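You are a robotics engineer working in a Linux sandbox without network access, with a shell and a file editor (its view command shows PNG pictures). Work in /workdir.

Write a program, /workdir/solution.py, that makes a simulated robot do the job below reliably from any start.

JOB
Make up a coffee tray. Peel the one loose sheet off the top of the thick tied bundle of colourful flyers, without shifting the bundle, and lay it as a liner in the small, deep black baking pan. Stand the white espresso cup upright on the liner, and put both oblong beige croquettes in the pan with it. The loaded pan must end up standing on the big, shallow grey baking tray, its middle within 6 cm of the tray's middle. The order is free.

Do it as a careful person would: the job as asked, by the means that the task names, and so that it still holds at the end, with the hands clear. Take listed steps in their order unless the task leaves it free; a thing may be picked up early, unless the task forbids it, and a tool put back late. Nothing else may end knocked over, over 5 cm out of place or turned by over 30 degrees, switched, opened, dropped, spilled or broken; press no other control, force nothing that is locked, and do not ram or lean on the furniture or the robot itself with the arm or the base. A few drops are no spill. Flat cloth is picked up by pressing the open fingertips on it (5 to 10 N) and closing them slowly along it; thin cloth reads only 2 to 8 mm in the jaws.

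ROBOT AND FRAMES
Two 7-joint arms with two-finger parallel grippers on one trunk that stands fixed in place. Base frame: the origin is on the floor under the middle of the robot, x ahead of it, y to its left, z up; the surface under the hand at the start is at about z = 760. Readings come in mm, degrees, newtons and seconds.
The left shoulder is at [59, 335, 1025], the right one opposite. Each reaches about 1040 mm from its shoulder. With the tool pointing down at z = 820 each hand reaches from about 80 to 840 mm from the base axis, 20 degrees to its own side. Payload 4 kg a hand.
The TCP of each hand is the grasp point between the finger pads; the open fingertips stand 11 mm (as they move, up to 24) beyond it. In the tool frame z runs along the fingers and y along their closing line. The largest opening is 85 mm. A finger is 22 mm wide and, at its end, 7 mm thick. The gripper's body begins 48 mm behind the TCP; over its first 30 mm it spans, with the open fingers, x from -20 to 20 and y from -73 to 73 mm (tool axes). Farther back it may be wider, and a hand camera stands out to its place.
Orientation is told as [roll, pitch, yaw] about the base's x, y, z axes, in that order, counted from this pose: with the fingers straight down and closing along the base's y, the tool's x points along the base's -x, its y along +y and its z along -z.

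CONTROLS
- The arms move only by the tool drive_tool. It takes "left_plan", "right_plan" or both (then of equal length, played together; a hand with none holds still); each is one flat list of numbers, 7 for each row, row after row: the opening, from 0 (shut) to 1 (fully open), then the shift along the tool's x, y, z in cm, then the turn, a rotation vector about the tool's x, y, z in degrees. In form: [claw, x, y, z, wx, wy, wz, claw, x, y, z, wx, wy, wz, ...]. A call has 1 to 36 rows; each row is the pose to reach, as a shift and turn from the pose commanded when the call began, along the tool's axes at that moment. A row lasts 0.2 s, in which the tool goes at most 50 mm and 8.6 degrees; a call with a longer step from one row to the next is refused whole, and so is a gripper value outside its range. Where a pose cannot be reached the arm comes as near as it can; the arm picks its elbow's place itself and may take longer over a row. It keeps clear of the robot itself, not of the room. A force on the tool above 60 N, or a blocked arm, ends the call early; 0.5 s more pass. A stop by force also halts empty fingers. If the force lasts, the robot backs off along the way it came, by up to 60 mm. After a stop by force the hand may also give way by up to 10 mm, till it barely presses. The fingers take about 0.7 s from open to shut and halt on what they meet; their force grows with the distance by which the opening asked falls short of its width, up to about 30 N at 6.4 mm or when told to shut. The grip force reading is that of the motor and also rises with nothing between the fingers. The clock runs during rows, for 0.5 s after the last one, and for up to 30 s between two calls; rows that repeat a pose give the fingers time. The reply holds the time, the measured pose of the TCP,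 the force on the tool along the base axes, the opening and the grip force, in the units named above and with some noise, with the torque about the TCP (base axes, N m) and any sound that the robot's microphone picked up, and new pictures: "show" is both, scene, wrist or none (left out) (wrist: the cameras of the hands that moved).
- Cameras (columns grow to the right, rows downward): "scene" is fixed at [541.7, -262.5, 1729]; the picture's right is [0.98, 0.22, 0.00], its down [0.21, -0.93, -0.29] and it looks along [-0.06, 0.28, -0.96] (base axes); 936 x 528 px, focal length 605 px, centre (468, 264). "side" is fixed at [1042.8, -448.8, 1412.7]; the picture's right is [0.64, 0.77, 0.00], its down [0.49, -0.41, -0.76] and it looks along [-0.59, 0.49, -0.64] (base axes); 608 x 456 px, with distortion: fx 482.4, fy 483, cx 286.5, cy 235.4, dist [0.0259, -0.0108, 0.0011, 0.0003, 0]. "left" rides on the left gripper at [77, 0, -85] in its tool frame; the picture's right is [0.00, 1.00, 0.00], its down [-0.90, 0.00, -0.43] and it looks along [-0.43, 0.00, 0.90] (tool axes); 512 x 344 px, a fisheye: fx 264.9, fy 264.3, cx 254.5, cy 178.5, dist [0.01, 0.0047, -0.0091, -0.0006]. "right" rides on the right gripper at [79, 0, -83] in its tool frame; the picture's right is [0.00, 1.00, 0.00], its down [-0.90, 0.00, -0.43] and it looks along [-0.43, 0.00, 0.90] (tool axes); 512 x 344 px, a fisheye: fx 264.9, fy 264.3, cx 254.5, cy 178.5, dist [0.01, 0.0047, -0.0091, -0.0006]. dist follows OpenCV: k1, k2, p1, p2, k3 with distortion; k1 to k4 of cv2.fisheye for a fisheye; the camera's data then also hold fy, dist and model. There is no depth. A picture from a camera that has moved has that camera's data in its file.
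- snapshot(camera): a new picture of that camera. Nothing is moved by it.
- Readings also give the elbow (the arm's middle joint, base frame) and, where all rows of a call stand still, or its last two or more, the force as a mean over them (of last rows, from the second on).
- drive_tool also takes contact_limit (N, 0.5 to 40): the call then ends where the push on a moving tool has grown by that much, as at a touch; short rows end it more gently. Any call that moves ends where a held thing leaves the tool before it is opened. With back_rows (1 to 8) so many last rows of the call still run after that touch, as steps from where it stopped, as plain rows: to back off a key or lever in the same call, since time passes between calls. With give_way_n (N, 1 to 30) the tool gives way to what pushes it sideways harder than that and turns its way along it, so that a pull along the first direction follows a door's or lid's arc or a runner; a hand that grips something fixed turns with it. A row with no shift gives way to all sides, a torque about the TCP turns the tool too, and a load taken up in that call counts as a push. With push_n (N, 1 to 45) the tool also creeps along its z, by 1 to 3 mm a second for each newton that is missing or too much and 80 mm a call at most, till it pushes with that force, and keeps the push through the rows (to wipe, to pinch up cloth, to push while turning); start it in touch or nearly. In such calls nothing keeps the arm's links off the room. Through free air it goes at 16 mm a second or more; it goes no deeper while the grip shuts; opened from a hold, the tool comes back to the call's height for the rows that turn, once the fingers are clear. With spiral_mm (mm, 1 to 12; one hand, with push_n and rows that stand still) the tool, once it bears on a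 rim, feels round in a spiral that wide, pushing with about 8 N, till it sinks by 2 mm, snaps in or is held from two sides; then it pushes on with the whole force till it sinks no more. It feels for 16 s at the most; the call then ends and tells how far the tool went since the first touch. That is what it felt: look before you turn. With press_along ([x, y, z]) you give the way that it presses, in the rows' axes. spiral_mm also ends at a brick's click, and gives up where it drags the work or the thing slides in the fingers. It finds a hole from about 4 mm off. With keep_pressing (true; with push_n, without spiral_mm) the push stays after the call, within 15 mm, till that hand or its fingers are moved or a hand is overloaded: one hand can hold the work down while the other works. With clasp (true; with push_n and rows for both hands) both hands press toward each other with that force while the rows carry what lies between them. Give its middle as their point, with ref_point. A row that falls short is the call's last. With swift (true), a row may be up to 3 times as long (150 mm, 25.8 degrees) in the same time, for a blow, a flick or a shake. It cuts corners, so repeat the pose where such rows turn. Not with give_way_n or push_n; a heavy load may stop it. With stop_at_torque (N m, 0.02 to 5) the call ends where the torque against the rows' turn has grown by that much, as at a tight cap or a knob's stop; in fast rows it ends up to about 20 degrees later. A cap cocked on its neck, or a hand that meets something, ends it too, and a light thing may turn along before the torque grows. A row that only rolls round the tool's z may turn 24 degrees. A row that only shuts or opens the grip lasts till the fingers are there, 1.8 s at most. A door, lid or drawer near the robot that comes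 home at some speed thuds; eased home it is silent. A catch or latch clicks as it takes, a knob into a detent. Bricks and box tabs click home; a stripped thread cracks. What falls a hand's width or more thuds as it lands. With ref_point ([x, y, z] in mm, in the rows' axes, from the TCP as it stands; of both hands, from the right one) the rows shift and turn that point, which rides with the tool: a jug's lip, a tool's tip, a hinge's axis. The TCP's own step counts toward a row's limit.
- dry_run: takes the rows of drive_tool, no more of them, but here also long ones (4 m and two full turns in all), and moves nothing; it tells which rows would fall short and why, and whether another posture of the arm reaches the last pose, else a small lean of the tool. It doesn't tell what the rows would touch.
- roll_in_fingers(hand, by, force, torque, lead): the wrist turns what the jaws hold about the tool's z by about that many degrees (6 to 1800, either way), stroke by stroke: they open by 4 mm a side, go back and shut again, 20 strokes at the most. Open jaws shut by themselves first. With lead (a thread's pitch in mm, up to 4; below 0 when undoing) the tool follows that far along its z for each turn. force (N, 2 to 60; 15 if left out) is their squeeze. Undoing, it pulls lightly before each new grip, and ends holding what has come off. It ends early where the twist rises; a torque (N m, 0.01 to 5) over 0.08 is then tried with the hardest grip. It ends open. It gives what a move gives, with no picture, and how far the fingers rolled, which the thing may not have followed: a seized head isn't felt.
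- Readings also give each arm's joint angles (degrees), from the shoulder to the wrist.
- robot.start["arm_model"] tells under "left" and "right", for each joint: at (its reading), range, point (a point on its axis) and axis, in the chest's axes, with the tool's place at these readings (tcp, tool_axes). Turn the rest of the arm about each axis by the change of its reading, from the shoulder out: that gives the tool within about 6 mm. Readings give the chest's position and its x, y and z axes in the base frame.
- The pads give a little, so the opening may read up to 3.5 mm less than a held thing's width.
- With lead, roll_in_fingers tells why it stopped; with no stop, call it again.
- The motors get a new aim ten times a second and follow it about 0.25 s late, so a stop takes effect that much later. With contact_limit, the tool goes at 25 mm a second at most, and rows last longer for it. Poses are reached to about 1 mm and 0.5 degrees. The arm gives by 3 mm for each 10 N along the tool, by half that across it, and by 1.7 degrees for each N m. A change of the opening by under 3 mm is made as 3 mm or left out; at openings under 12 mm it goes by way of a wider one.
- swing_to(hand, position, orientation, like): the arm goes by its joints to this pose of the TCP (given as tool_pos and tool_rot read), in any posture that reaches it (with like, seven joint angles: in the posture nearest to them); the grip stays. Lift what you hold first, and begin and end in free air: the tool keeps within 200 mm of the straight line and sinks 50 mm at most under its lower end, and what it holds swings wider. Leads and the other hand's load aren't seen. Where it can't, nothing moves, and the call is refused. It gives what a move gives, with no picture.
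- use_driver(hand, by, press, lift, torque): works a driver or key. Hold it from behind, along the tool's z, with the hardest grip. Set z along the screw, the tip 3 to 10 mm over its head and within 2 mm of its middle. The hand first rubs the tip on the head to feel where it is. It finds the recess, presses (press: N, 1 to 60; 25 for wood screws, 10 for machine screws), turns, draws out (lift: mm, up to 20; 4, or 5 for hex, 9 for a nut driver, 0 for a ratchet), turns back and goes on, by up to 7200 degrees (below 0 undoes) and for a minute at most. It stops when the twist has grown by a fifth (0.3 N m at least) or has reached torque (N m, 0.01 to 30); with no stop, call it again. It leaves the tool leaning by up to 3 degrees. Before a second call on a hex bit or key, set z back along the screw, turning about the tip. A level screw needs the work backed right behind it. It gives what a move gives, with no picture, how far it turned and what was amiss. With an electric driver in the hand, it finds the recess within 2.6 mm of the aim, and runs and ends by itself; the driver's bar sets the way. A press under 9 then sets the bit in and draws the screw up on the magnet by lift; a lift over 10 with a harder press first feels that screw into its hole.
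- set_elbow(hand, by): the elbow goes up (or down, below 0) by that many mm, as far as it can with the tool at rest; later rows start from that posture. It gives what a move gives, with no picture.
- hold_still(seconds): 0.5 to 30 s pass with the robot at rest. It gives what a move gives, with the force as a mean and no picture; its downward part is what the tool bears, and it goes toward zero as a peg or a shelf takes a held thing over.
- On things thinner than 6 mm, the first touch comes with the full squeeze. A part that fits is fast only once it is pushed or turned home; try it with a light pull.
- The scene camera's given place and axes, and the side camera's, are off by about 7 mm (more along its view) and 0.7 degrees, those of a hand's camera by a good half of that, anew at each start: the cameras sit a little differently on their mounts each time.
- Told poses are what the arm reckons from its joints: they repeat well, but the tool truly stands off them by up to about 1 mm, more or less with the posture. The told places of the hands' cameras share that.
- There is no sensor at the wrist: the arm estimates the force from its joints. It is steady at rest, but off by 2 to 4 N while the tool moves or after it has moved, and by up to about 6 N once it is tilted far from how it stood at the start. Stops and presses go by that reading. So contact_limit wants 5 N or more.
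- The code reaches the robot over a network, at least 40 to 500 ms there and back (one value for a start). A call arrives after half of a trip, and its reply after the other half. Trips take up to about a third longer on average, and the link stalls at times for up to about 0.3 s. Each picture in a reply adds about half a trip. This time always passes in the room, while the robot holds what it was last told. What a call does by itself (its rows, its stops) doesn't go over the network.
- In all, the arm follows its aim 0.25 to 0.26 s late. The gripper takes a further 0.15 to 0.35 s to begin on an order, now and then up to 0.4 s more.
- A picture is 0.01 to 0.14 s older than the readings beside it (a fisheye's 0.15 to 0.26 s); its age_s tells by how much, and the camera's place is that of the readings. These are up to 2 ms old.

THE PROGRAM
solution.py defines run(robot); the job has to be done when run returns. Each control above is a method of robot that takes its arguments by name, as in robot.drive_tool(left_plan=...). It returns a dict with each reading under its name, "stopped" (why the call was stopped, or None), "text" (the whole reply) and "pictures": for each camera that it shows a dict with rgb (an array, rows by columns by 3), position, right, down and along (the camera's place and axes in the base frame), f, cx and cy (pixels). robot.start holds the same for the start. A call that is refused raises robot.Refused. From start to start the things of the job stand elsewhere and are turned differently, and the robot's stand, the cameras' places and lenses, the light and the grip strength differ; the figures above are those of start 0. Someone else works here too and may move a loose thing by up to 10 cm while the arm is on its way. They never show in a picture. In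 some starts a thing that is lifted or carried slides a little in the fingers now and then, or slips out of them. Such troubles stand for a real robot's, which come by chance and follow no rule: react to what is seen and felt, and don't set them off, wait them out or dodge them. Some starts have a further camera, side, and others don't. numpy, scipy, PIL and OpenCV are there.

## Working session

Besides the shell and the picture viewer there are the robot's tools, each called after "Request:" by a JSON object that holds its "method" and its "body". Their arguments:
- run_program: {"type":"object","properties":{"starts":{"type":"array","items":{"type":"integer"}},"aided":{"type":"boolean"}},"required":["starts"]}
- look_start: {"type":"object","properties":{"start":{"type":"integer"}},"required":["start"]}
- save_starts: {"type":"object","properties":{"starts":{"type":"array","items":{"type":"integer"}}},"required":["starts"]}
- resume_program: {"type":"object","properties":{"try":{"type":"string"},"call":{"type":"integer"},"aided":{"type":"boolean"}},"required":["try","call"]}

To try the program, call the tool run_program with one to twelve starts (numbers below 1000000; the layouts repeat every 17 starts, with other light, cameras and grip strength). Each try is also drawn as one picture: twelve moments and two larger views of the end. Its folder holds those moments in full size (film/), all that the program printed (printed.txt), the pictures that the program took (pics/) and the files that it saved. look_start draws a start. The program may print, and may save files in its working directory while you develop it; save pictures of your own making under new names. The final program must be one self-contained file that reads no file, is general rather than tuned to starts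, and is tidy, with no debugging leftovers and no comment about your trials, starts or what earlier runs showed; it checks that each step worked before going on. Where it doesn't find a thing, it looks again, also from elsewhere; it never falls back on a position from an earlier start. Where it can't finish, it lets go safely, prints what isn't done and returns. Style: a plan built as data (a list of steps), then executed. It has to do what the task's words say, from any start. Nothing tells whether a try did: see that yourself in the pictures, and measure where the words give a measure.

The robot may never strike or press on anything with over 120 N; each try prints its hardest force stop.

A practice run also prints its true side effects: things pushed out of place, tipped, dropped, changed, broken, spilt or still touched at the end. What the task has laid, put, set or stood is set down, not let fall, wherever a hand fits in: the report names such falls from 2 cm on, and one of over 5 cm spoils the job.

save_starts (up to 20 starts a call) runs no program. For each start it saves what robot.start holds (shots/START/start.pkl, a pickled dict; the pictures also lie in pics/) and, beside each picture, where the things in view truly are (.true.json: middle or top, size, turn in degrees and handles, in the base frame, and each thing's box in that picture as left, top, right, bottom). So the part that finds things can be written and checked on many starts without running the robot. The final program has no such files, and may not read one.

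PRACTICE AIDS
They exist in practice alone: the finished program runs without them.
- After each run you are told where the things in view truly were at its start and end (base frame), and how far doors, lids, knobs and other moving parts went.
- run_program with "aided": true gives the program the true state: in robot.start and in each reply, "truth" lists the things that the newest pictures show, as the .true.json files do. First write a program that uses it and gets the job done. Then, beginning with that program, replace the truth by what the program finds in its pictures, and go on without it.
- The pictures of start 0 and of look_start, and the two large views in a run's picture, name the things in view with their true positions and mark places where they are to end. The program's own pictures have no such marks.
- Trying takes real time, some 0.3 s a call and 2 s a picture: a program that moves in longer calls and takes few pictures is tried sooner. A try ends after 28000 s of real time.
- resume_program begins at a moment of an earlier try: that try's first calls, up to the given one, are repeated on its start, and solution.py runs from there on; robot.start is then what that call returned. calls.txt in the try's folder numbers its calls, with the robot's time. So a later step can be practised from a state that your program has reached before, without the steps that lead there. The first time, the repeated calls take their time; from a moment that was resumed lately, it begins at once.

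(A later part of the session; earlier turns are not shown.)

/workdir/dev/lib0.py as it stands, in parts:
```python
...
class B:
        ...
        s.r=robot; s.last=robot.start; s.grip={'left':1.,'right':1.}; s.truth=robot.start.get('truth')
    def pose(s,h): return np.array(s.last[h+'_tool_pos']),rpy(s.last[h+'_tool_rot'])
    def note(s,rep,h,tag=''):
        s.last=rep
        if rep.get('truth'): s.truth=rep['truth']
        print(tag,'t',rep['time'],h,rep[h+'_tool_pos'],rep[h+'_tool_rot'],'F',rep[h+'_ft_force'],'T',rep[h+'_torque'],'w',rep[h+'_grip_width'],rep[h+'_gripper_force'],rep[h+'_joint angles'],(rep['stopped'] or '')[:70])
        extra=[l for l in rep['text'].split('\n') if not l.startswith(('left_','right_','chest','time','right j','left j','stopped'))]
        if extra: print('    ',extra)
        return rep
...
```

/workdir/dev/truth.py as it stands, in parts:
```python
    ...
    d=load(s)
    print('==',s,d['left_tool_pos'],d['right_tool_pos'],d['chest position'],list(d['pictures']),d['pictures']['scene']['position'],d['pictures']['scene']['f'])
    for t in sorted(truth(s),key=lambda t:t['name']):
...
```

View /workdir/dev/s.jpg

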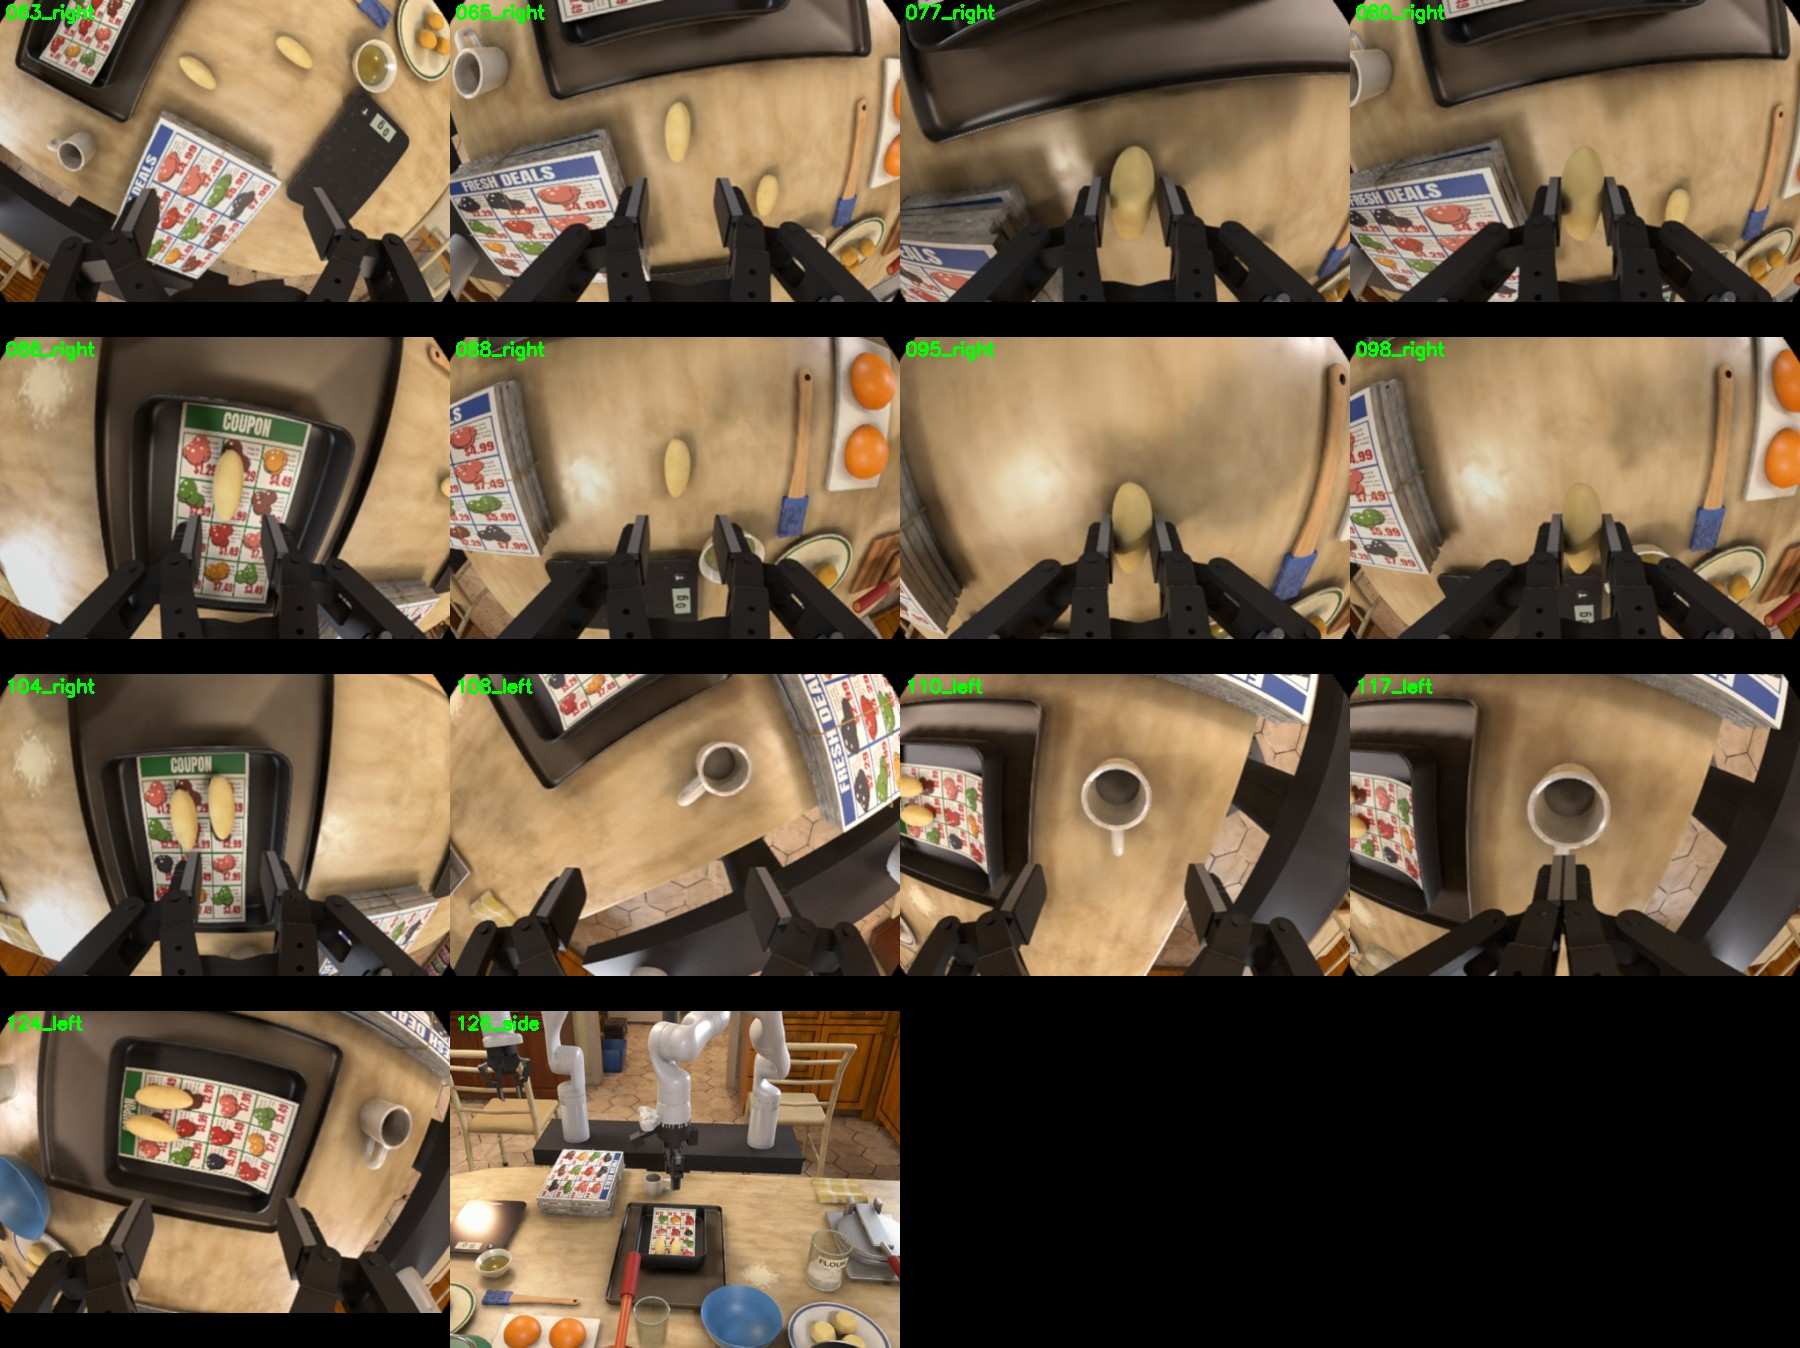

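```bash
mkdir -p /workdir/src && cd /workdir/src && cat > 00_head.py <<'E'
"""Make up a coffee tray.

The pan goes onto the tray first, while it is empty. The loose sheet is then slid over the
bundle's edge, taken by its faces, peeled off and trailed into the pan. The cup and the two
croquettes follow. Everything is found with the hand cameras, looked at again just before it
is gripped, and checked after it has been set down.

Lengths are in mm and angles in degrees, in the base frame. A pose of a hand is
[x, y, z, yaw, lean x, lean y]: the TCP, the turn about the fingers (not wrapped, so that it
follows the last joint) and the way in which the fingers lean off straight down.
"""
from dataclasses import dataclass, replace
from itertools import combinations, product
from typing import Callable, NamedTuple

import cv2
import numpy as np
from scipy import ndimage
from scipy.optimize import least_squares, minimize
from scipy.spatial.transform import Rotation


# ---------------------------------------------------------------- sizes

class Size(NamedTuple):
    length: float
    width: float
    height: float
    corner: float


TABLE = 760.0
PAN = Size(200, 170, 40, 18)
TRAY = Size(360, 260, 20, 14)
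BUNDLE = Size(280, 200, 56, 2)
SHEET = Size(200, 110, 1, 0)
CUP = Size(53, 53, 50, 26.5)
CROQUETTE = Size(65, 26, 25, 12)
HANDLE_REACH = 65.0     # from the cup's axis to the end of its handle
METAL = 3.6             # wall and floor of the pan and the tray
OVERHANG = 37.0         # of the sheet, beyond the bundle's edge, when it is taken
BITE = 22.0             # how far the fingers reach onto the sheet

FULL_OPENING = 85.0
UPPER_ARM, FOREARM, WRIST_TO_TCP = 421.0, 314.0, 309.0
REACH = 722.0           # from shoulder to wrist, with some bend left in the elbow
CAMERA_ON_TOOL = np.array([78.0, 0.0, -84.0])
DOWN = np.diag([-1.0, 1.0, -1.0])
HOVER = 105.0           # above a grasp, for the last look
TRAVEL_HEIGHT = TABLE + 175


class Setback(Exception):
    """Something did not go as intended; the step may be tried again."""


# ---------------------------------------------------------------- geometry

def unit(angle):
    return np.stack([np.cos(np.radians(angle)), np.sin(np.radians(angle))], -1)


def heading(vector):
    return np.degrees(np.arctan2(vector[..., 1], vector[..., 0]))


def wrap(angle, period=360):
    return (angle + period / 2) % period - period / 2


def turned(xy, angle):
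    xy = np.asarray(xy, float)
    return xy[..., :1] * unit(angle) + xy[..., 1:2] * unit(np.add(angle, 90))


def norm(vector):
    return np.linalg.norm(vector, axis=-1)


def at_height(xy, z):
    return np.concatenate([xy, np.broadcast_to(z, xy.shape[:-1])[..., None]], -1)


@dataclass(frozen=True)
class Thing:
    """Middle, heading (long side, cup's handle or sheet's header) and height of the underside."""
    xy: np.ndarray
    yaw: float
    z: float = TABLE
    score: float = 0.0

    def world(self, local):
        return self.xy + turned(local, self.yaw)

    def local(self, xy):
        return turned(xy - self.xy, -self.yaw)

    def outside(self, xy, size):
        """Signed distance of points from this thing's outline."""
        gap = np.abs(self.local(xy)) - np.array(size[:2]) / 2 + size.corner
        return norm(np.maximum(gap, 0)) + np.minimum(gap.max(-1), 0) - size.corner


def outline(size, spacing):
    """Points along a rounded rectangle, and their outward normals."""
    half = np.array(size[:2]) / 2 - size.corner
    points, normals = [], []
    for side in range(4):
        angle = 90 * side
        out, along = half[side % 2], half[1 - side % 2]
        count = round(2 * along / spacing)
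        for k in range(count):
            points.append(turned([out + size.corner, along * (2 * (k + 0.5) / count - 1)], angle))
            normals.append(unit(angle))
        count = round(np.pi / 2 * size.corner / spacing)
        for k in range(count):
            normals.append(unit(angle + 90 * (k + 0.5) / count))
            points.append(turned([out, along], angle) + size.corner * normals[-1])
    return np.array(points), np.array(normals)


def axes(pose):
    """The tool's axes as the columns of a matrix, for one pose or for rows of poses."""
    zero = np.zeros_like(pose[..., 3])
    lean = Rotation.from_rotvec(np.stack([pose[..., 5], -pose[..., 4], zero], -1), degrees=True)
    spin = Rotation.from_rotvec(np.stack([zero, zero, pose[..., 3]], -1), degrees=True)
    return (lean * spin).as_matrix() @ DOWN


def pose_with(point, on_tool, yaw, lean=(0, 0)):
    """The pose that brings a point given in the tool's frame to a point in the room."""
    pose = np.array([*point, yaw, *lean], float)
    pose[:3] -= axes(pose) @ on_tool
    return pose


def finger_length(opening):
    """How far the fingertips stand beyond the TCP; they swing on links 57.5 mm long."""
    return np.sqrt(57.5 ** 2 - (opening / 2 - 5.7) ** 2) - 33.0


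def tips_at(xy, z, yaw, lean=(0, 0), opening=0.0):
    return pose_with([*xy, z], [0, 0, finger_length(opening)], yaw, lean)


def raised(pose, height):
    return pose + np.array([0, 0, height, 0, 0, 0])


def carried(pose, start, goal, turn):
    """The pose after a thing held in it has gone from start to goal and turned about its middle."""
    xy = goal + turned(pose[:2] - start, turn)
    lean = turned(pose[4:], turn)
    yaw = np.asarray(pose[3] + turn)[..., None]
    return np.concatenate([at_height(xy, pose[2]), yaw, lean], -1)

E
cat > 30_arm.py <<'E'

# ---------------------------------------------------------------- arms

class Arm:
    def __init__(self, robot, name, readings):
        self.robot, self.name, self.readings = robot, name, readings
        self.side = 1 if name == "left" else -1
        model = robot.start["arm_model"][name]
        self.shoulder = np.add(robot.start["chest position"], model["point"][1])
        self.opening = FULL_OPENING
        self.yaw = 0.0
        self.camera_error = np.zeros(6)
        self.rest = np.array([400, 470 * self.side, 1050, 230 * self.side, 0, 0], float)

    @property
    def pose(self):
        spin = Rotation.from_euler("xyz", self.readings[self.name + "_tool_rot"], degrees=True)
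        fingers = spin.apply([0, 0, -1])
        lean = np.degrees(np.arctan2(norm(fingers[:2]), -fingers[2])) * unit(heading(fingers))
        level = Rotation.from_rotvec([-lean[1], lean[0], 0], degrees=True) * spin
        yaw = self.yaw + wrap(heading(level.apply([1, 0, 0])) - self.yaw)
        return np.array([*self.readings[self.name + "_tool_pos"], yaw, *lean])

    @property
    def width(self):
        return self.readings[self.name + "_grip_width"]

    def middle_yaw(self, xy):
        """The yaw at which the last joint stands in the middle of its range."""
        return heading(xy - self.shoulder[:2]) + 180 * self.side

    def unwrapped(self, yaw, xy):
        middle = self.middle_yaw(xy)
        return middle + wrap(yaw - middle)

    def posture(self, poses):
        """Joint angles with the elbow straight up, and the distance from shoulder to wrist."""
        tool = axes(poses)
        wrist = poses[..., :3] - WRIST_TO_TCP * tool[..., 2] - self.shoulder
        span = norm(wrist)
        elbow = np.arccos(np.clip((span ** 2 - UPPER_ARM ** 2 - FOREARM ** 2)
                                  / (2 * UPPER_ARM * FOREARM), -1, 1))
        upper = (np.arctan2(norm(wrist[..., :2]), wrist[..., 2])
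                 - np.arctan2(FOREARM * np.sin(elbow), UPPER_ARM + FOREARM * np.cos(elbow)))
        swing = np.radians(heading(wrist))
        forearm = Rotation.from_euler("ZY", np.stack([swing, upper + elbow], -1)).as_matrix()
        rest = np.swapaxes(forearm, -1, -2) @ tool * [-1, -1, 1]
        joints = [-self.side * swing, upper, 0 * swing, elbow,
                  self.side * np.arctan2(rest[..., 1, 2], rest[..., 0, 2]),
                  np.arccos(np.clip(rest[..., 2, 2], -1, 1)),
                  self.side * np.arctan2(rest[..., 2, 1], -rest[..., 2, 0])]
        return np.degrees(np.stack(joints, -1)), span

    def reaches(self, poses):
        joints, span = self.posture(poses)
        twist = np.abs(poses[..., 3] - self.middle_yaw(poses[..., :2]))
        last_joint_free = (np.abs(joints[..., 6]) < 150) | (joints[..., 5] < 25)
        return (span < REACH) & (span > 300) & (joints[..., 5] < 108) & (twist < 145) & last_joint_free

    def _play(self, poses, openings, **options):
        here = self.pose
        tool = axes(here)
        shifts = (poses[:, :3] - here[:3]) @ tool / 10
        turns = Rotation.from_matrix(tool.T @ axes(poses)).as_rotvec(degrees=True)
        plan = np.column_stack([np.clip(openings / FULL_OPENING, 0, 1), shifts, turns]).round(5)
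        reply = self.robot.drive_tool(**{self.name + "_plan": plan.ravel().tolist()},
                                      show="none", **options)
        self.readings.update(reply)
        self.opening, self.yaw = openings[-1], (here[3] + poses[-1, 3]) / 2
        self.yaw = self.pose[3]
        return reply["stopped"]

    def _follow(self, waypoints, opening, speed, **options):
        """Go smoothly through the waypoints; tell why the arm stopped early, if it did."""
        corners = [self.pose, *waypoints]
        fine = np.concatenate([np.linspace(a, b, 30) for a, b in zip(corners, corners[1:])])
        spins = Rotation.from_matrix(axes(fine))
        rows = np.maximum(norm(np.diff(fine[:, :3], axis=0)) / (0.2 * speed),
                          np.degrees((spins[:-1].inv() * spins[1:]).magnitude()) / min(7.5, speed / 22))
        rows = np.concatenate([[0], np.cumsum(rows + 1e-9)])
        count = int(np.ceil(rows[-1])) + 2
        pace = np.minimum(3, np.minimum(np.arange(count) + 1, count - np.arange(count)))
        share = np.cumsum(pace) / pace.sum()
        poses = np.column_stack([np.interp(share * rows[-1], rows, column) for column in fine.T])
        openings = self.opening + share * (0 if opening is None else opening - self.opening)
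        for part in np.array_split(np.arange(count), -(-count // 36)):
            stopped = self._play(poses[part], openings[part], **options)
            if stopped:
                return stopped
            miss = self.pose - poses[part[-1]]
            if norm(miss[:3]) > 8 or norm(miss[3:]) > 4:
                return "the pose is out of reach"
        return None

    def go(self, *waypoints, opening=None, speed=200, **options):
        stopped = self._follow(waypoints, opening, speed, **options)
        if stopped:
            raise Setback(f"{self.name} arm: {stopped}")

    def feel_to(self, pose, force=6, speed=20):
        """Creep toward a pose; tell whether something was touched on the way."""
        stopped = self._follow([pose], None, speed, contact_limit=force)
        if stopped and "force" not in stopped:
            raise Setback(f"{self.name} arm: {stopped}")
        return bool(stopped)

    def grip(self, *openings, **options):
        """Move only the fingers, through these openings."""
        return self._play(np.tile(self.pose, (len(openings), 1)), np.array(openings, float), **options)

    def swing(self, pose):
        """Go by the joints, into the posture that the planning counts on."""
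        spin = Rotation.from_matrix(axes(pose) @ DOWN).as_euler("xyz", degrees=True)
        self.readings.update(self.robot.swing_to(
            hand=self.name, position=pose[:3].tolist(), orientation=spin.tolist(),
            like=self.posture(pose)[0].tolist()))
        self.yaw = pose[3]

    def rise(self):
        """Go up to the travelling height, drawing the hand in where the reach is short."""
        pose = self.pose
        if pose[2] < TRAVEL_HEIGHT - 5:
            self.go(self.aloft(pose))

    def aloft(self, pose):
        pose = raised(pose, max(0, TRAVEL_HEIGHT - pose[2]))
        excess = max(0, self.posture(pose)[1] - REACH)
        pose[:2] -= 1.2 * excess * unit(heading(pose[:2] - self.shoulder[:2]))
        return pose

    def travel(self, pose, opening=None):
        """Bring the empty hand to a pose, passing above everything on the table."""
        if np.abs(self.pose - pose).max() < 3 and opening in (None, self.opening):
            return
        near = norm(self.pose[:2] - pose[:2]) < 40 and norm(self.pose[3:] - pose[3:]) < 20
        if not near:
            self.rise()
            if self._follow([self.aloft(pose)], opening, 200):
                self.swing(self.aloft(pose))
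        if norm(self.pose[:3] - pose[:3]) > 3 or opening not in (None, self.opening):
            self.go(pose, opening=opening)

    def look(self):
        self.grip(self.opening)
        picture = self.robot.snapshot(camera=self.name)["pictures"][self.name]
        return View(picture, self)

    def look_from(self, camera, yaw, lean=(0, 0)):
        self.travel(pose_with(camera, CAMERA_ON_TOOL, yaw, lean), FULL_OPENING)
        return self.look()

    def look_down_on(self, xy, height, turn=0.0):
        """A picture from as nearly above a spot as the reach allows."""
        outward = heading(xy - self.shoulder[:2])
        for back, lean in product(range(20, 400, 20), (25, 35, 45)):
            camera = [*(xy - back * unit(outward)), TABLE + height]
            view = (outward + 180 * self.side + turn, lean * unit(outward + turn / 2))
            if self.reaches(pose_with(camera, CAMERA_ON_TOOL, *view)):
                return self.look_from(camera, *view)
        raise Setback(f"the {self.name} camera cannot get above {xy.round()}")

E
cat > 40_plan.py <<'E'

# ---------------------------------------------------------------- choosing grasps

class Obstacles:
    """Upright blocks, and a map of other things whose height is not known."""
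    CLUTTER_HEIGHTS = (30.0, 75.0)

    def __init__(self, clutter):
        self.blocks, self.clutter = [], clutter

    def add(self, thing, size, hollow=False):
        self.blocks.append((thing, size, hollow))

    def add_handle(self, cup):
        size = Size(HANDLE_REACH - CUP.corner, 12, CUP.height, 3)
        self.add(replace(cup, xy=cup.world([HANDLE_REACH - size.length / 2, 0])), size)

    def clearance(self, points):
        """The least distance of each set of points from the blocks."""
        least = np.full(points.shape[:-2], 100.0)
        for thing, size, hollow in self.blocks:
            aside = thing.outside(points[..., :2], size)
            if hollow:
                aside = np.abs(aside + METAL / 2) - METAL / 2
            least = np.minimum(least, self._distance(aside, points[..., 2] - thing.z - size.height))
        return least

    def clutter_clearance(self, points, height):
        return self._distance(self.clutter(points[..., :2]), points[..., 2] - TABLE - height)

    def cost(self, points):
        low, high = (self.clutter_clearance(points, height) for height in self.CLUTTER_HEIGHTS)
        return crowding(self.clearance(points)) + 0.5 * crowding(low) + 0.6 * np.maximum(8 - high, 0)

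    @staticmethod
    def _distance(aside, above):
        apart = np.hypot(np.maximum(aside, 0), np.maximum(above, 0))
        return (apart + np.minimum(np.maximum(aside, above), 0)).min(-1)


def crowding(clearance):
    return 1.0 * np.maximum(14 - clearance, 0) + 12.0 * np.maximum(4 - clearance, 0)


def gripper_points(opening):
    """Points on the fingers, their links, the gripper's body and the camera, in the tool's frame."""
    half, tip = opening / 2, finger_length(opening)
    profile = [(11, half, 0), (11, half + 8, 0), (11, half + 8, 10), (11, half + 8, 20),
               (11, half + 8, 30), (13, half + 16, 38), (13, half + 29, 45), (13, half + 32, 52),
               (19, half + 5, 42), (19, half + 12, 48), (14, half / 2 + 49, 70), (14, 68, 92),
               (38, 20, 90), (38, 38, 120), (46, 46, 170)]
    points = [(x * sx, y * sy, tip - back) for x, y, back in profile for sx in (-1, 0, 1) for sy in (-1, 1)]
    points += product((60, 82, 104), (-24, 0, 24), (-66, -105))
    points += product((-75, -55), (-30, 30), (-85, -125))
    return np.array(points, float)


def placed(points, poses):
    return poses[..., None, :3] + points @ np.swapaxes(axes(poses), -1, -2)


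class Grasp(NamedTuple):
    arm: Arm
    pose: np.ndarray
    opening: float
    held_yaw: float     # the thing's heading once the fingers have closed on it
    cost: float


class Spots(NamedTuple):
    """Where a thing may be set down: rows of middles, headings and costs, on one floor."""
    xy: np.ndarray
    yaw: np.ndarray
    cost: np.ndarray
    z: float


class Transfer(NamedTuple):
    grasp: Grasp
    start: Thing
    goal: Thing
    turn: float

    def path(self, lift):
        share = np.linspace(0, 1, 13)
        middles = self.start.xy + share[:, None] * (self.goal.xy - self.start.xy)
        return raised(carried(self.grasp.pose, self.start.xy, middles, share * self.turn), lift)

    @property
    def release(self):
        return self.path(self.goal.z - self.start.z)[-1]


def both_ways(arm, xy, yaw):
    return [arm.unwrapped(yaw + flip, xy) for flip in (0, 180)]


def pan_grasps(arm, pan):
    """One finger inside a wall and one outside, at the wall's middle."""
    for wall, pitch in product((0, 90, 180, 270), (0, -10, 10, -20, 20)):
        lever = PAN[wall // 90 % 2] / 2 - METAL / 2
        xy = pan.xy + lever * unit(pan.yaw + wall)
        for yaw in both_ways(arm, xy, pan.yaw + wall + 90):
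            pose = tips_at(xy, pan.z + 14 + abs(pitch) / 10, yaw, pitch * unit(yaw))
            pose[:2] += 13 * np.tan(np.radians(pitch)) * unit(yaw)
            yield Grasp(arm, pose, 32, pan.yaw, abs(pitch) * 0.7 + lever / 3)


def cup_grasps(arm, cup):
    """Across the body, beside the handle, leaning only about the closing line."""
    for skew, pitch in product(range(-45, 46, 15), range(-32, 33, 4)):
        for yaw in both_ways(arm, cup.xy, cup.yaw + skew):
            on_tool = [0, 0, finger_length(CUP.width) - 14]
            pose = pose_with([*cup.xy, cup.z + 30], on_tool, yaw, pitch * unit(yaw))
            yield Grasp(arm, pose, CUP.width + 20, cup.yaw, abs(pitch) * 0.5 + abs(skew) * 0.06)


def croquette_grasps(arm, croquette):
    """Across the middle, with the fingertips as low as the surface allows."""
    middle = CROQUETTE.height / 2
    for skew, pitch, roll in product((0, -15, 15, -30, 30), range(-40, 41, 5), (0, -6, 6, -12, 12)):
        opening = CROQUETTE.width + 13 + abs(skew) * 0.4
        sideways = np.clip(0.2 * pitch, -6, 6)
        droop = ((11 - abs(sideways)) * np.sin(np.radians(abs(pitch)))
                 + (opening / 2 + 8) * np.sin(np.radians(abs(roll))))
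        depth = (middle - 2.5 - droop) / np.cos(np.radians(np.hypot(pitch, roll)))
        if depth < 3.5:
            continue
        cost = abs(pitch) * 0.3 + abs(roll) * 0.8 + abs(skew) * 0.5 + 1.5 * max(0, 7 - depth)
        for yaw in both_ways(arm, croquette.xy, croquette.yaw + skew):
            on_tool = [sideways, 0, finger_length(CROQUETTE.width) - depth]
            pose = pose_with([*croquette.xy, croquette.z + middle], on_tool, yaw, turned([pitch, roll], yaw))
            yield Grasp(arm, pose, opening, croquette.yaw + skew, cost)


def spots_in_pan(pan, wishes, footprint, obstacles, yaws):
    """Spots near the wished ones, dearer where the thing's footprint comes close to something."""
    offsets = np.array(list(product(range(-60, 61, 10), range(-50, 51, 10))), float)
    astray = norm(offsets[:, None] - np.array(wishes)).min(1)
    xy = np.repeat(pan.world(offsets), len(yaws), 0)
    yaw = np.tile(pan.yaw + yaws, len(offsets))
    points = at_height(xy[:, None] + turned(footprint, yaw[:, None]), pan.z + 15)
    room = np.minimum(obstacles.clearance(points), -METAL - pan.outside(points[..., :2], PAN).max(1))
    cost = np.repeat(0.4 * astray, len(yaws)) + crowding(room)
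    best = np.concatenate([rows[np.argsort(cost[rows])[:8]] for rows in np.arange(len(xy)).reshape(-1, len(yaws)).T])
    return Spots(xy[best], yaw[best], cost[best], pan.z + METAL)


def best_transfer(thing, grasps, spots, obstacles, release_opening):
    """The cheapest pair of a grasp and a spot between which the arm can carry the thing level."""
    ranked = []
    for grasp in grasps:
        if grasp.arm.reaches(np.array([grasp.pose, raised(grasp.pose, HOVER)])).all():
            cost = grasp.cost + obstacles.cost(placed(gripper_points(grasp.opening), grasp.pose))
            ranked.append(grasp._replace(cost=cost))
    fingers = gripper_points(release_opening)
    best, lowest = None, np.inf
    for grasp in sorted(ranked, key=lambda g: g.cost):
        if grasp.cost + spots.cost.min() >= lowest:
            break
        arm = grasp.arm
        turns = arm.unwrapped(grasp.pose[3] + spots.yaw - grasp.held_yaw, spots.xy) - grasp.pose[3]
        poses = raised(carried(grasp.pose, thing.xy, spots.xy, turns), spots.z - thing.z)
        usable = np.flatnonzero(arm.reaches(poses) & arm.reaches(raised(poses, HOVER)))
        if not len(usable):
            continue
        costs = (grasp.cost + spots.cost[usable] + 0.04 * np.abs(turns[usable])
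                 + crowding(obstacles.clearance(placed(fingers, poses[usable]))))
        for k, cost in sorted(zip(usable, costs), key=lambda pair: pair[1])[:8]:
            transfer = Transfer(grasp, thing, Thing(spots.xy[k], spots.yaw[k], spots.z), turns[k])
            if cost < lowest and arm.reaches(transfer.path(HOVER)).all():
                best, lowest = transfer, cost
    if best is None:
        raise Setback("no grasp is within reach")
    return best


def carrying_height(transfer, footprint, obstacles):
    """The least lift at which hand and load pass well above everything on their way."""
    grasp, start = transfer.grasp, transfer.start
    load = at_height(start.xy + turned(footprint, grasp.held_yaw), start.z)
    points = np.vstack([(load - grasp.pose[:3]) @ axes(grasp.pose), gripper_points(grasp.opening)])
    for lift in np.arange(35, HOVER, 5):
        swept = placed(points, transfer.path(lift)).reshape(-1, 3)
        if obstacles.clearance(swept) > 22 and obstacles.clutter_clearance(swept, obstacles.CLUTTER_HEIGHTS[1]) > 8:
            return lift
    return HOVER


def filled(size, spacing):
    """Points that cover a thing's footprint."""
    edge = outline(size, spacing)[0]
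    return np.vstack([edge * scale for scale in np.arange(1, 0, -2 * spacing / size.width)])


PAN_FOOTPRINT = filled(PAN, 14)
CROQUETTE_FOOTPRINT = filled(CROQUETTE, 8)
CUP_FOOTPRINT = np.vstack([filled(CUP, 9), list(product(np.linspace(30, HANDLE_REACH, 5), (-5, 5)))])

E
```

```text
(no output)
```

```bash
cd /workdir; ls -la . src dev runs; cat src/00_head.py
```

```text
.:
total 40
drwxr-xr-x  8 agent agent 4096 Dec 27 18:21 .
drwxr-xr-x 22 root  root  4096 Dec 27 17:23 ..
drwxr-xr-x  2 agent agent 4096 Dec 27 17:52 dev
drwxr-xr-x  2 agent agent 4096 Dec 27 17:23 pics
drwxr-xr-x 16 agent agent 4096 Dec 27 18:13 runs
drwxr-xr-x 19 agent agent 4096 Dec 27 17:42 shots
-rw-r--r--  1 agent agent 6715 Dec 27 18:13 solution.py
drwxr-xr-x  2 agent agent 4096 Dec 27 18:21 src
drwxr-xr-x  3 agent agent 4096 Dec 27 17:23 start0

dev:
total 14148
drwxr-xr-x 2 agent agent    4096 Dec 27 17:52 .
drwxr-xr-x 8 agent agent    4096 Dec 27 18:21 ..
-rw-r--r-- 1 agent agent    2763 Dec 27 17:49 lib0.py
-rw-r--r-- 1 agent agent    5216 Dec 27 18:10 lib1.py
-rw-r--r-- 1 agent agent 3196590 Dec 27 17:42 m0.png
-rw-r--r-- 1 agent agent 3313666 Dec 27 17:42 m12.png
-rw-r--r-- 1 agent agent  936338 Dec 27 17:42 m16.png
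-rw-r--r-- 1 agent agent 3279027 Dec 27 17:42 m4.png
-rw-r--r-- 1 agent agent 3290485 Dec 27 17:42 m8.png
-rw-r--r-- 1 agent agent     540 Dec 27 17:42 mont.py
-rw-r--r-- 1 agent agent  423887 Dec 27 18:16 s.jpg
-rw-r--r-- 1 agent agent     753 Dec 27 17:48 sheet.py
-rw-r--r-- 1 agent agent     926 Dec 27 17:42 truth.py

runs:
total 64
drwxr-xr-x 16 agent agent 4096 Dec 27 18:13 .
drwxr-xr-x  8 agent agent 4096 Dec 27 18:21 ..
drwxr-xr-x  4 agent agent 4096 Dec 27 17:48 002_start0
drwxr-xr-x  4 agent agent 4096 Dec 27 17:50 003_start1
drwxr-xr-x  4 agent agent 4096 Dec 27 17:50 003_start2
drwxr-xr-x  4 agent agent 4096 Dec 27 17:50 003_start3
drwxr-xr-x  4 agent agent 4096 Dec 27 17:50 003_start4
drwxr-xr-x  4 agent agent 4096 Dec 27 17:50 003_start5
drwxr-xr-x  4 agent agent 4096 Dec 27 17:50 003_start7
drwxr-xr-x  4 agent agent 4096 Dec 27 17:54 004_start1
drwxr-xr-x  4 agent agent 4096 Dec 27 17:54 004_start8
drwxr-xr-x  4 agent agent 4096 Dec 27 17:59 005_start1
drwxr-xr-x  4 agent agent 4096 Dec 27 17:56 005_start13
drwxr-xr-x  4 agent agent 4096 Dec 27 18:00 005_start8
drwxr-xr-x  4 agent agent 4096 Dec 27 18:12 006_start13
drwxr-xr-x  4 agent agent 4096 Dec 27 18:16 007_start13

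src:
total 36
drwxr-xr-x 2 agent agent 4096 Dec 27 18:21 .
drwxr-xr-x 8 agent agent 4096 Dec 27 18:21 ..
-rw-r--r-- 1 agent agent 5382 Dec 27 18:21 00_head.py
-rw-r--r-- 1 agent agent 8013 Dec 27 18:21 30_arm.py
-rw-r--r-- 1 agent agent 9038 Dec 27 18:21 40_plan.py
"""Make up a coffee tray.

The pan goes onto the tray first, while it is empty. The loose sheet is then slid over the
bundle's edge, taken by its faces, peeled off and trailed into the pan. The cup and the two
croquettes follow. Everything is found with the hand cameras, looked at again just before it
is gripped, and checked after it has been set down.

Lengths are in mm and angles in degrees, in the base frame. A pose of a hand is
[x, y, z, yaw, lean x, lean y]: the TCP, the turn about the fingers (not wrapped, so that it
follows the last joint) and the way in which the fingers lean off straight down.
"""
from dataclasses import dataclass, replace
from itertools import combinations, product
from typing import Callable, NamedTuple

import cv2
import numpy as np
from scipy import ndimage
from scipy.optimize import least_squares, minimize
from scipy.spatial.transform import Rotation


# ---------------------------------------------------------------- sizes

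class Size(NamedTuple):
    length: float
    width: float
    height: float
    corner: float


TABLE = 760.0
PAN = Size(200, 170, 40, 18)
TRAY = Size(360, 260, 20, 14)
BUNDLE = Size(280, 200, 56, 2)
SHEET = Size(200, 110, 1, 0)
CUP = Size(53, 53, 50, 26.5)
CROQUETTE = Size(65, 26, 25, 12)
HANDLE_REACH = 65.0     # from the cup's axis to the end of its handle
METAL = 3.6             # wall and floor of the pan and the tray
OVERHANG = 37.0         # of the sheet, beyond the bundle's edge, when it is taken
BITE = 22.0             # how far the fingers reach onto the sheet

FULL_OPENING = 85.0
UPPER_ARM, FOREARM, WRIST_TO_TCP = 421.0, 314.0, 309.0
REACH = 722.0           # from shoulder to wrist, with some bend left in the elbow
CAMERA_ON_TOOL = np.array([78.0, 0.0, -84.0])
DOWN = np.diag([-1.0, 1.0, -1.0])
HOVER = 105.0           # above a grasp, for the last look
TRAVEL_HEIGHT = TABLE + 175


class Setback(Exception):
    """Something did not go as intended; the step may be tried again."""


# ---------------------------------------------------------------- geometry

def unit(angle):
    return np.stack([np.cos(np.radians(angle)), np.sin(np.radians(angle))], -1)


def heading(vector):
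    return np.degrees(np.arctan2(vector[..., 1], vector[..., 0]))


def wrap(angle, period=360):
    return (angle + period / 2) % period - period / 2


def turned(xy, angle):
    xy = np.asarray(xy, float)
    return xy[..., :1] * unit(angle) + xy[..., 1:2] * unit(np.add(angle, 90))


def norm(vector):
    return np.linalg.norm(vector, axis=-1)


def at_height(xy, z):
    return np.concatenate([xy, np.broadcast_to(z, xy.shape[:-1])[..., None]], -1)


@dataclass(frozen=True)
class Thing:
    """Middle, heading (long side, cup's handle or sheet's header) and height of the underside."""
    xy: np.ndarray
    yaw: float
    z: float = TABLE
    score: float = 0.0

    def world(self, local):
        return self.xy + turned(local, self.yaw)

    def local(self, xy):
        return turned(xy - self.xy, -self.yaw)

    def outside(self, xy, size):
        """Signed distance of points from this thing's outline."""
        gap = np.abs(self.local(xy)) - np.array(size[:2]) / 2 + size.corner
        return norm(np.maximum(gap, 0)) + np.minimum(gap.max(-1), 0) - size.corner


def outline(size, spacing):
    """Points along a rounded rectangle, and their outward normals."""
    half = np.array(size[:2]) / 2 - size.corner
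    points, normals = [], []
    for side in range(4):
        angle = 90 * side
        out, along = half[side % 2], half[1 - side % 2]
        count = round(2 * along / spacing)
        for k in range(count):
            points.append(turned([out + size.corner, along * (2 * (k + 0.5) / count - 1)], angle))
            normals.append(unit(angle))
        count = round(np.pi / 2 * size.corner / spacing)
        for k in range(count):
            normals.append(unit(angle + 90 * (k + 0.5) / count))
            points.append(turned([out, along], angle) + size.corner * normals[-1])
    return np.array(points), np.array(normals)


def axes(pose):
    """The tool's axes as the columns of a matrix, for one pose or for rows of poses."""
    zero = np.zeros_like(pose[..., 3])
    lean = Rotation.from_rotvec(np.stack([pose[..., 5], -pose[..., 4], zero], -1), degrees=True)
    spin = Rotation.from_rotvec(np.stack([zero, zero, pose[..., 3]], -1), degrees=True)
    return (lean * spin).as_matrix() @ DOWN


def pose_with(point, on_tool, yaw, lean=(0, 0)):
    """The pose that brings a point given in the tool's frame to a point in the room."""
    pose = np.array([*point, yaw, *lean], float)
    pose[:3] -= axes(pose) @ on_tool
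    return pose


def finger_length(opening):
    """How far the fingertips stand beyond the TCP; they swing on links 57.5 mm long."""
    return np.sqrt(57.5 ** 2 - (opening / 2 - 5.7) ** 2) - 33.0


def tips_at(xy, z, yaw, lean=(0, 0), opening=0.0):
    return pose_with([*xy, z], [0, 0, finger_length(opening)], yaw, lean)


def raised(pose, height):
    return pose + np.array([0, 0, height, 0, 0, 0])


def carried(pose, start, goal, turn):
    """The pose after a thing held in it has gone from start to goal and turned about its middle."""
    xy = goal + turned(pose[:2] - start, turn)
    lean = turned(pose[4:], turn)
    yaw = np.asarray(pose[3] + turn)[..., None]
    return np.concatenate([at_height(xy, pose[2]), yaw, lean], -1)
```

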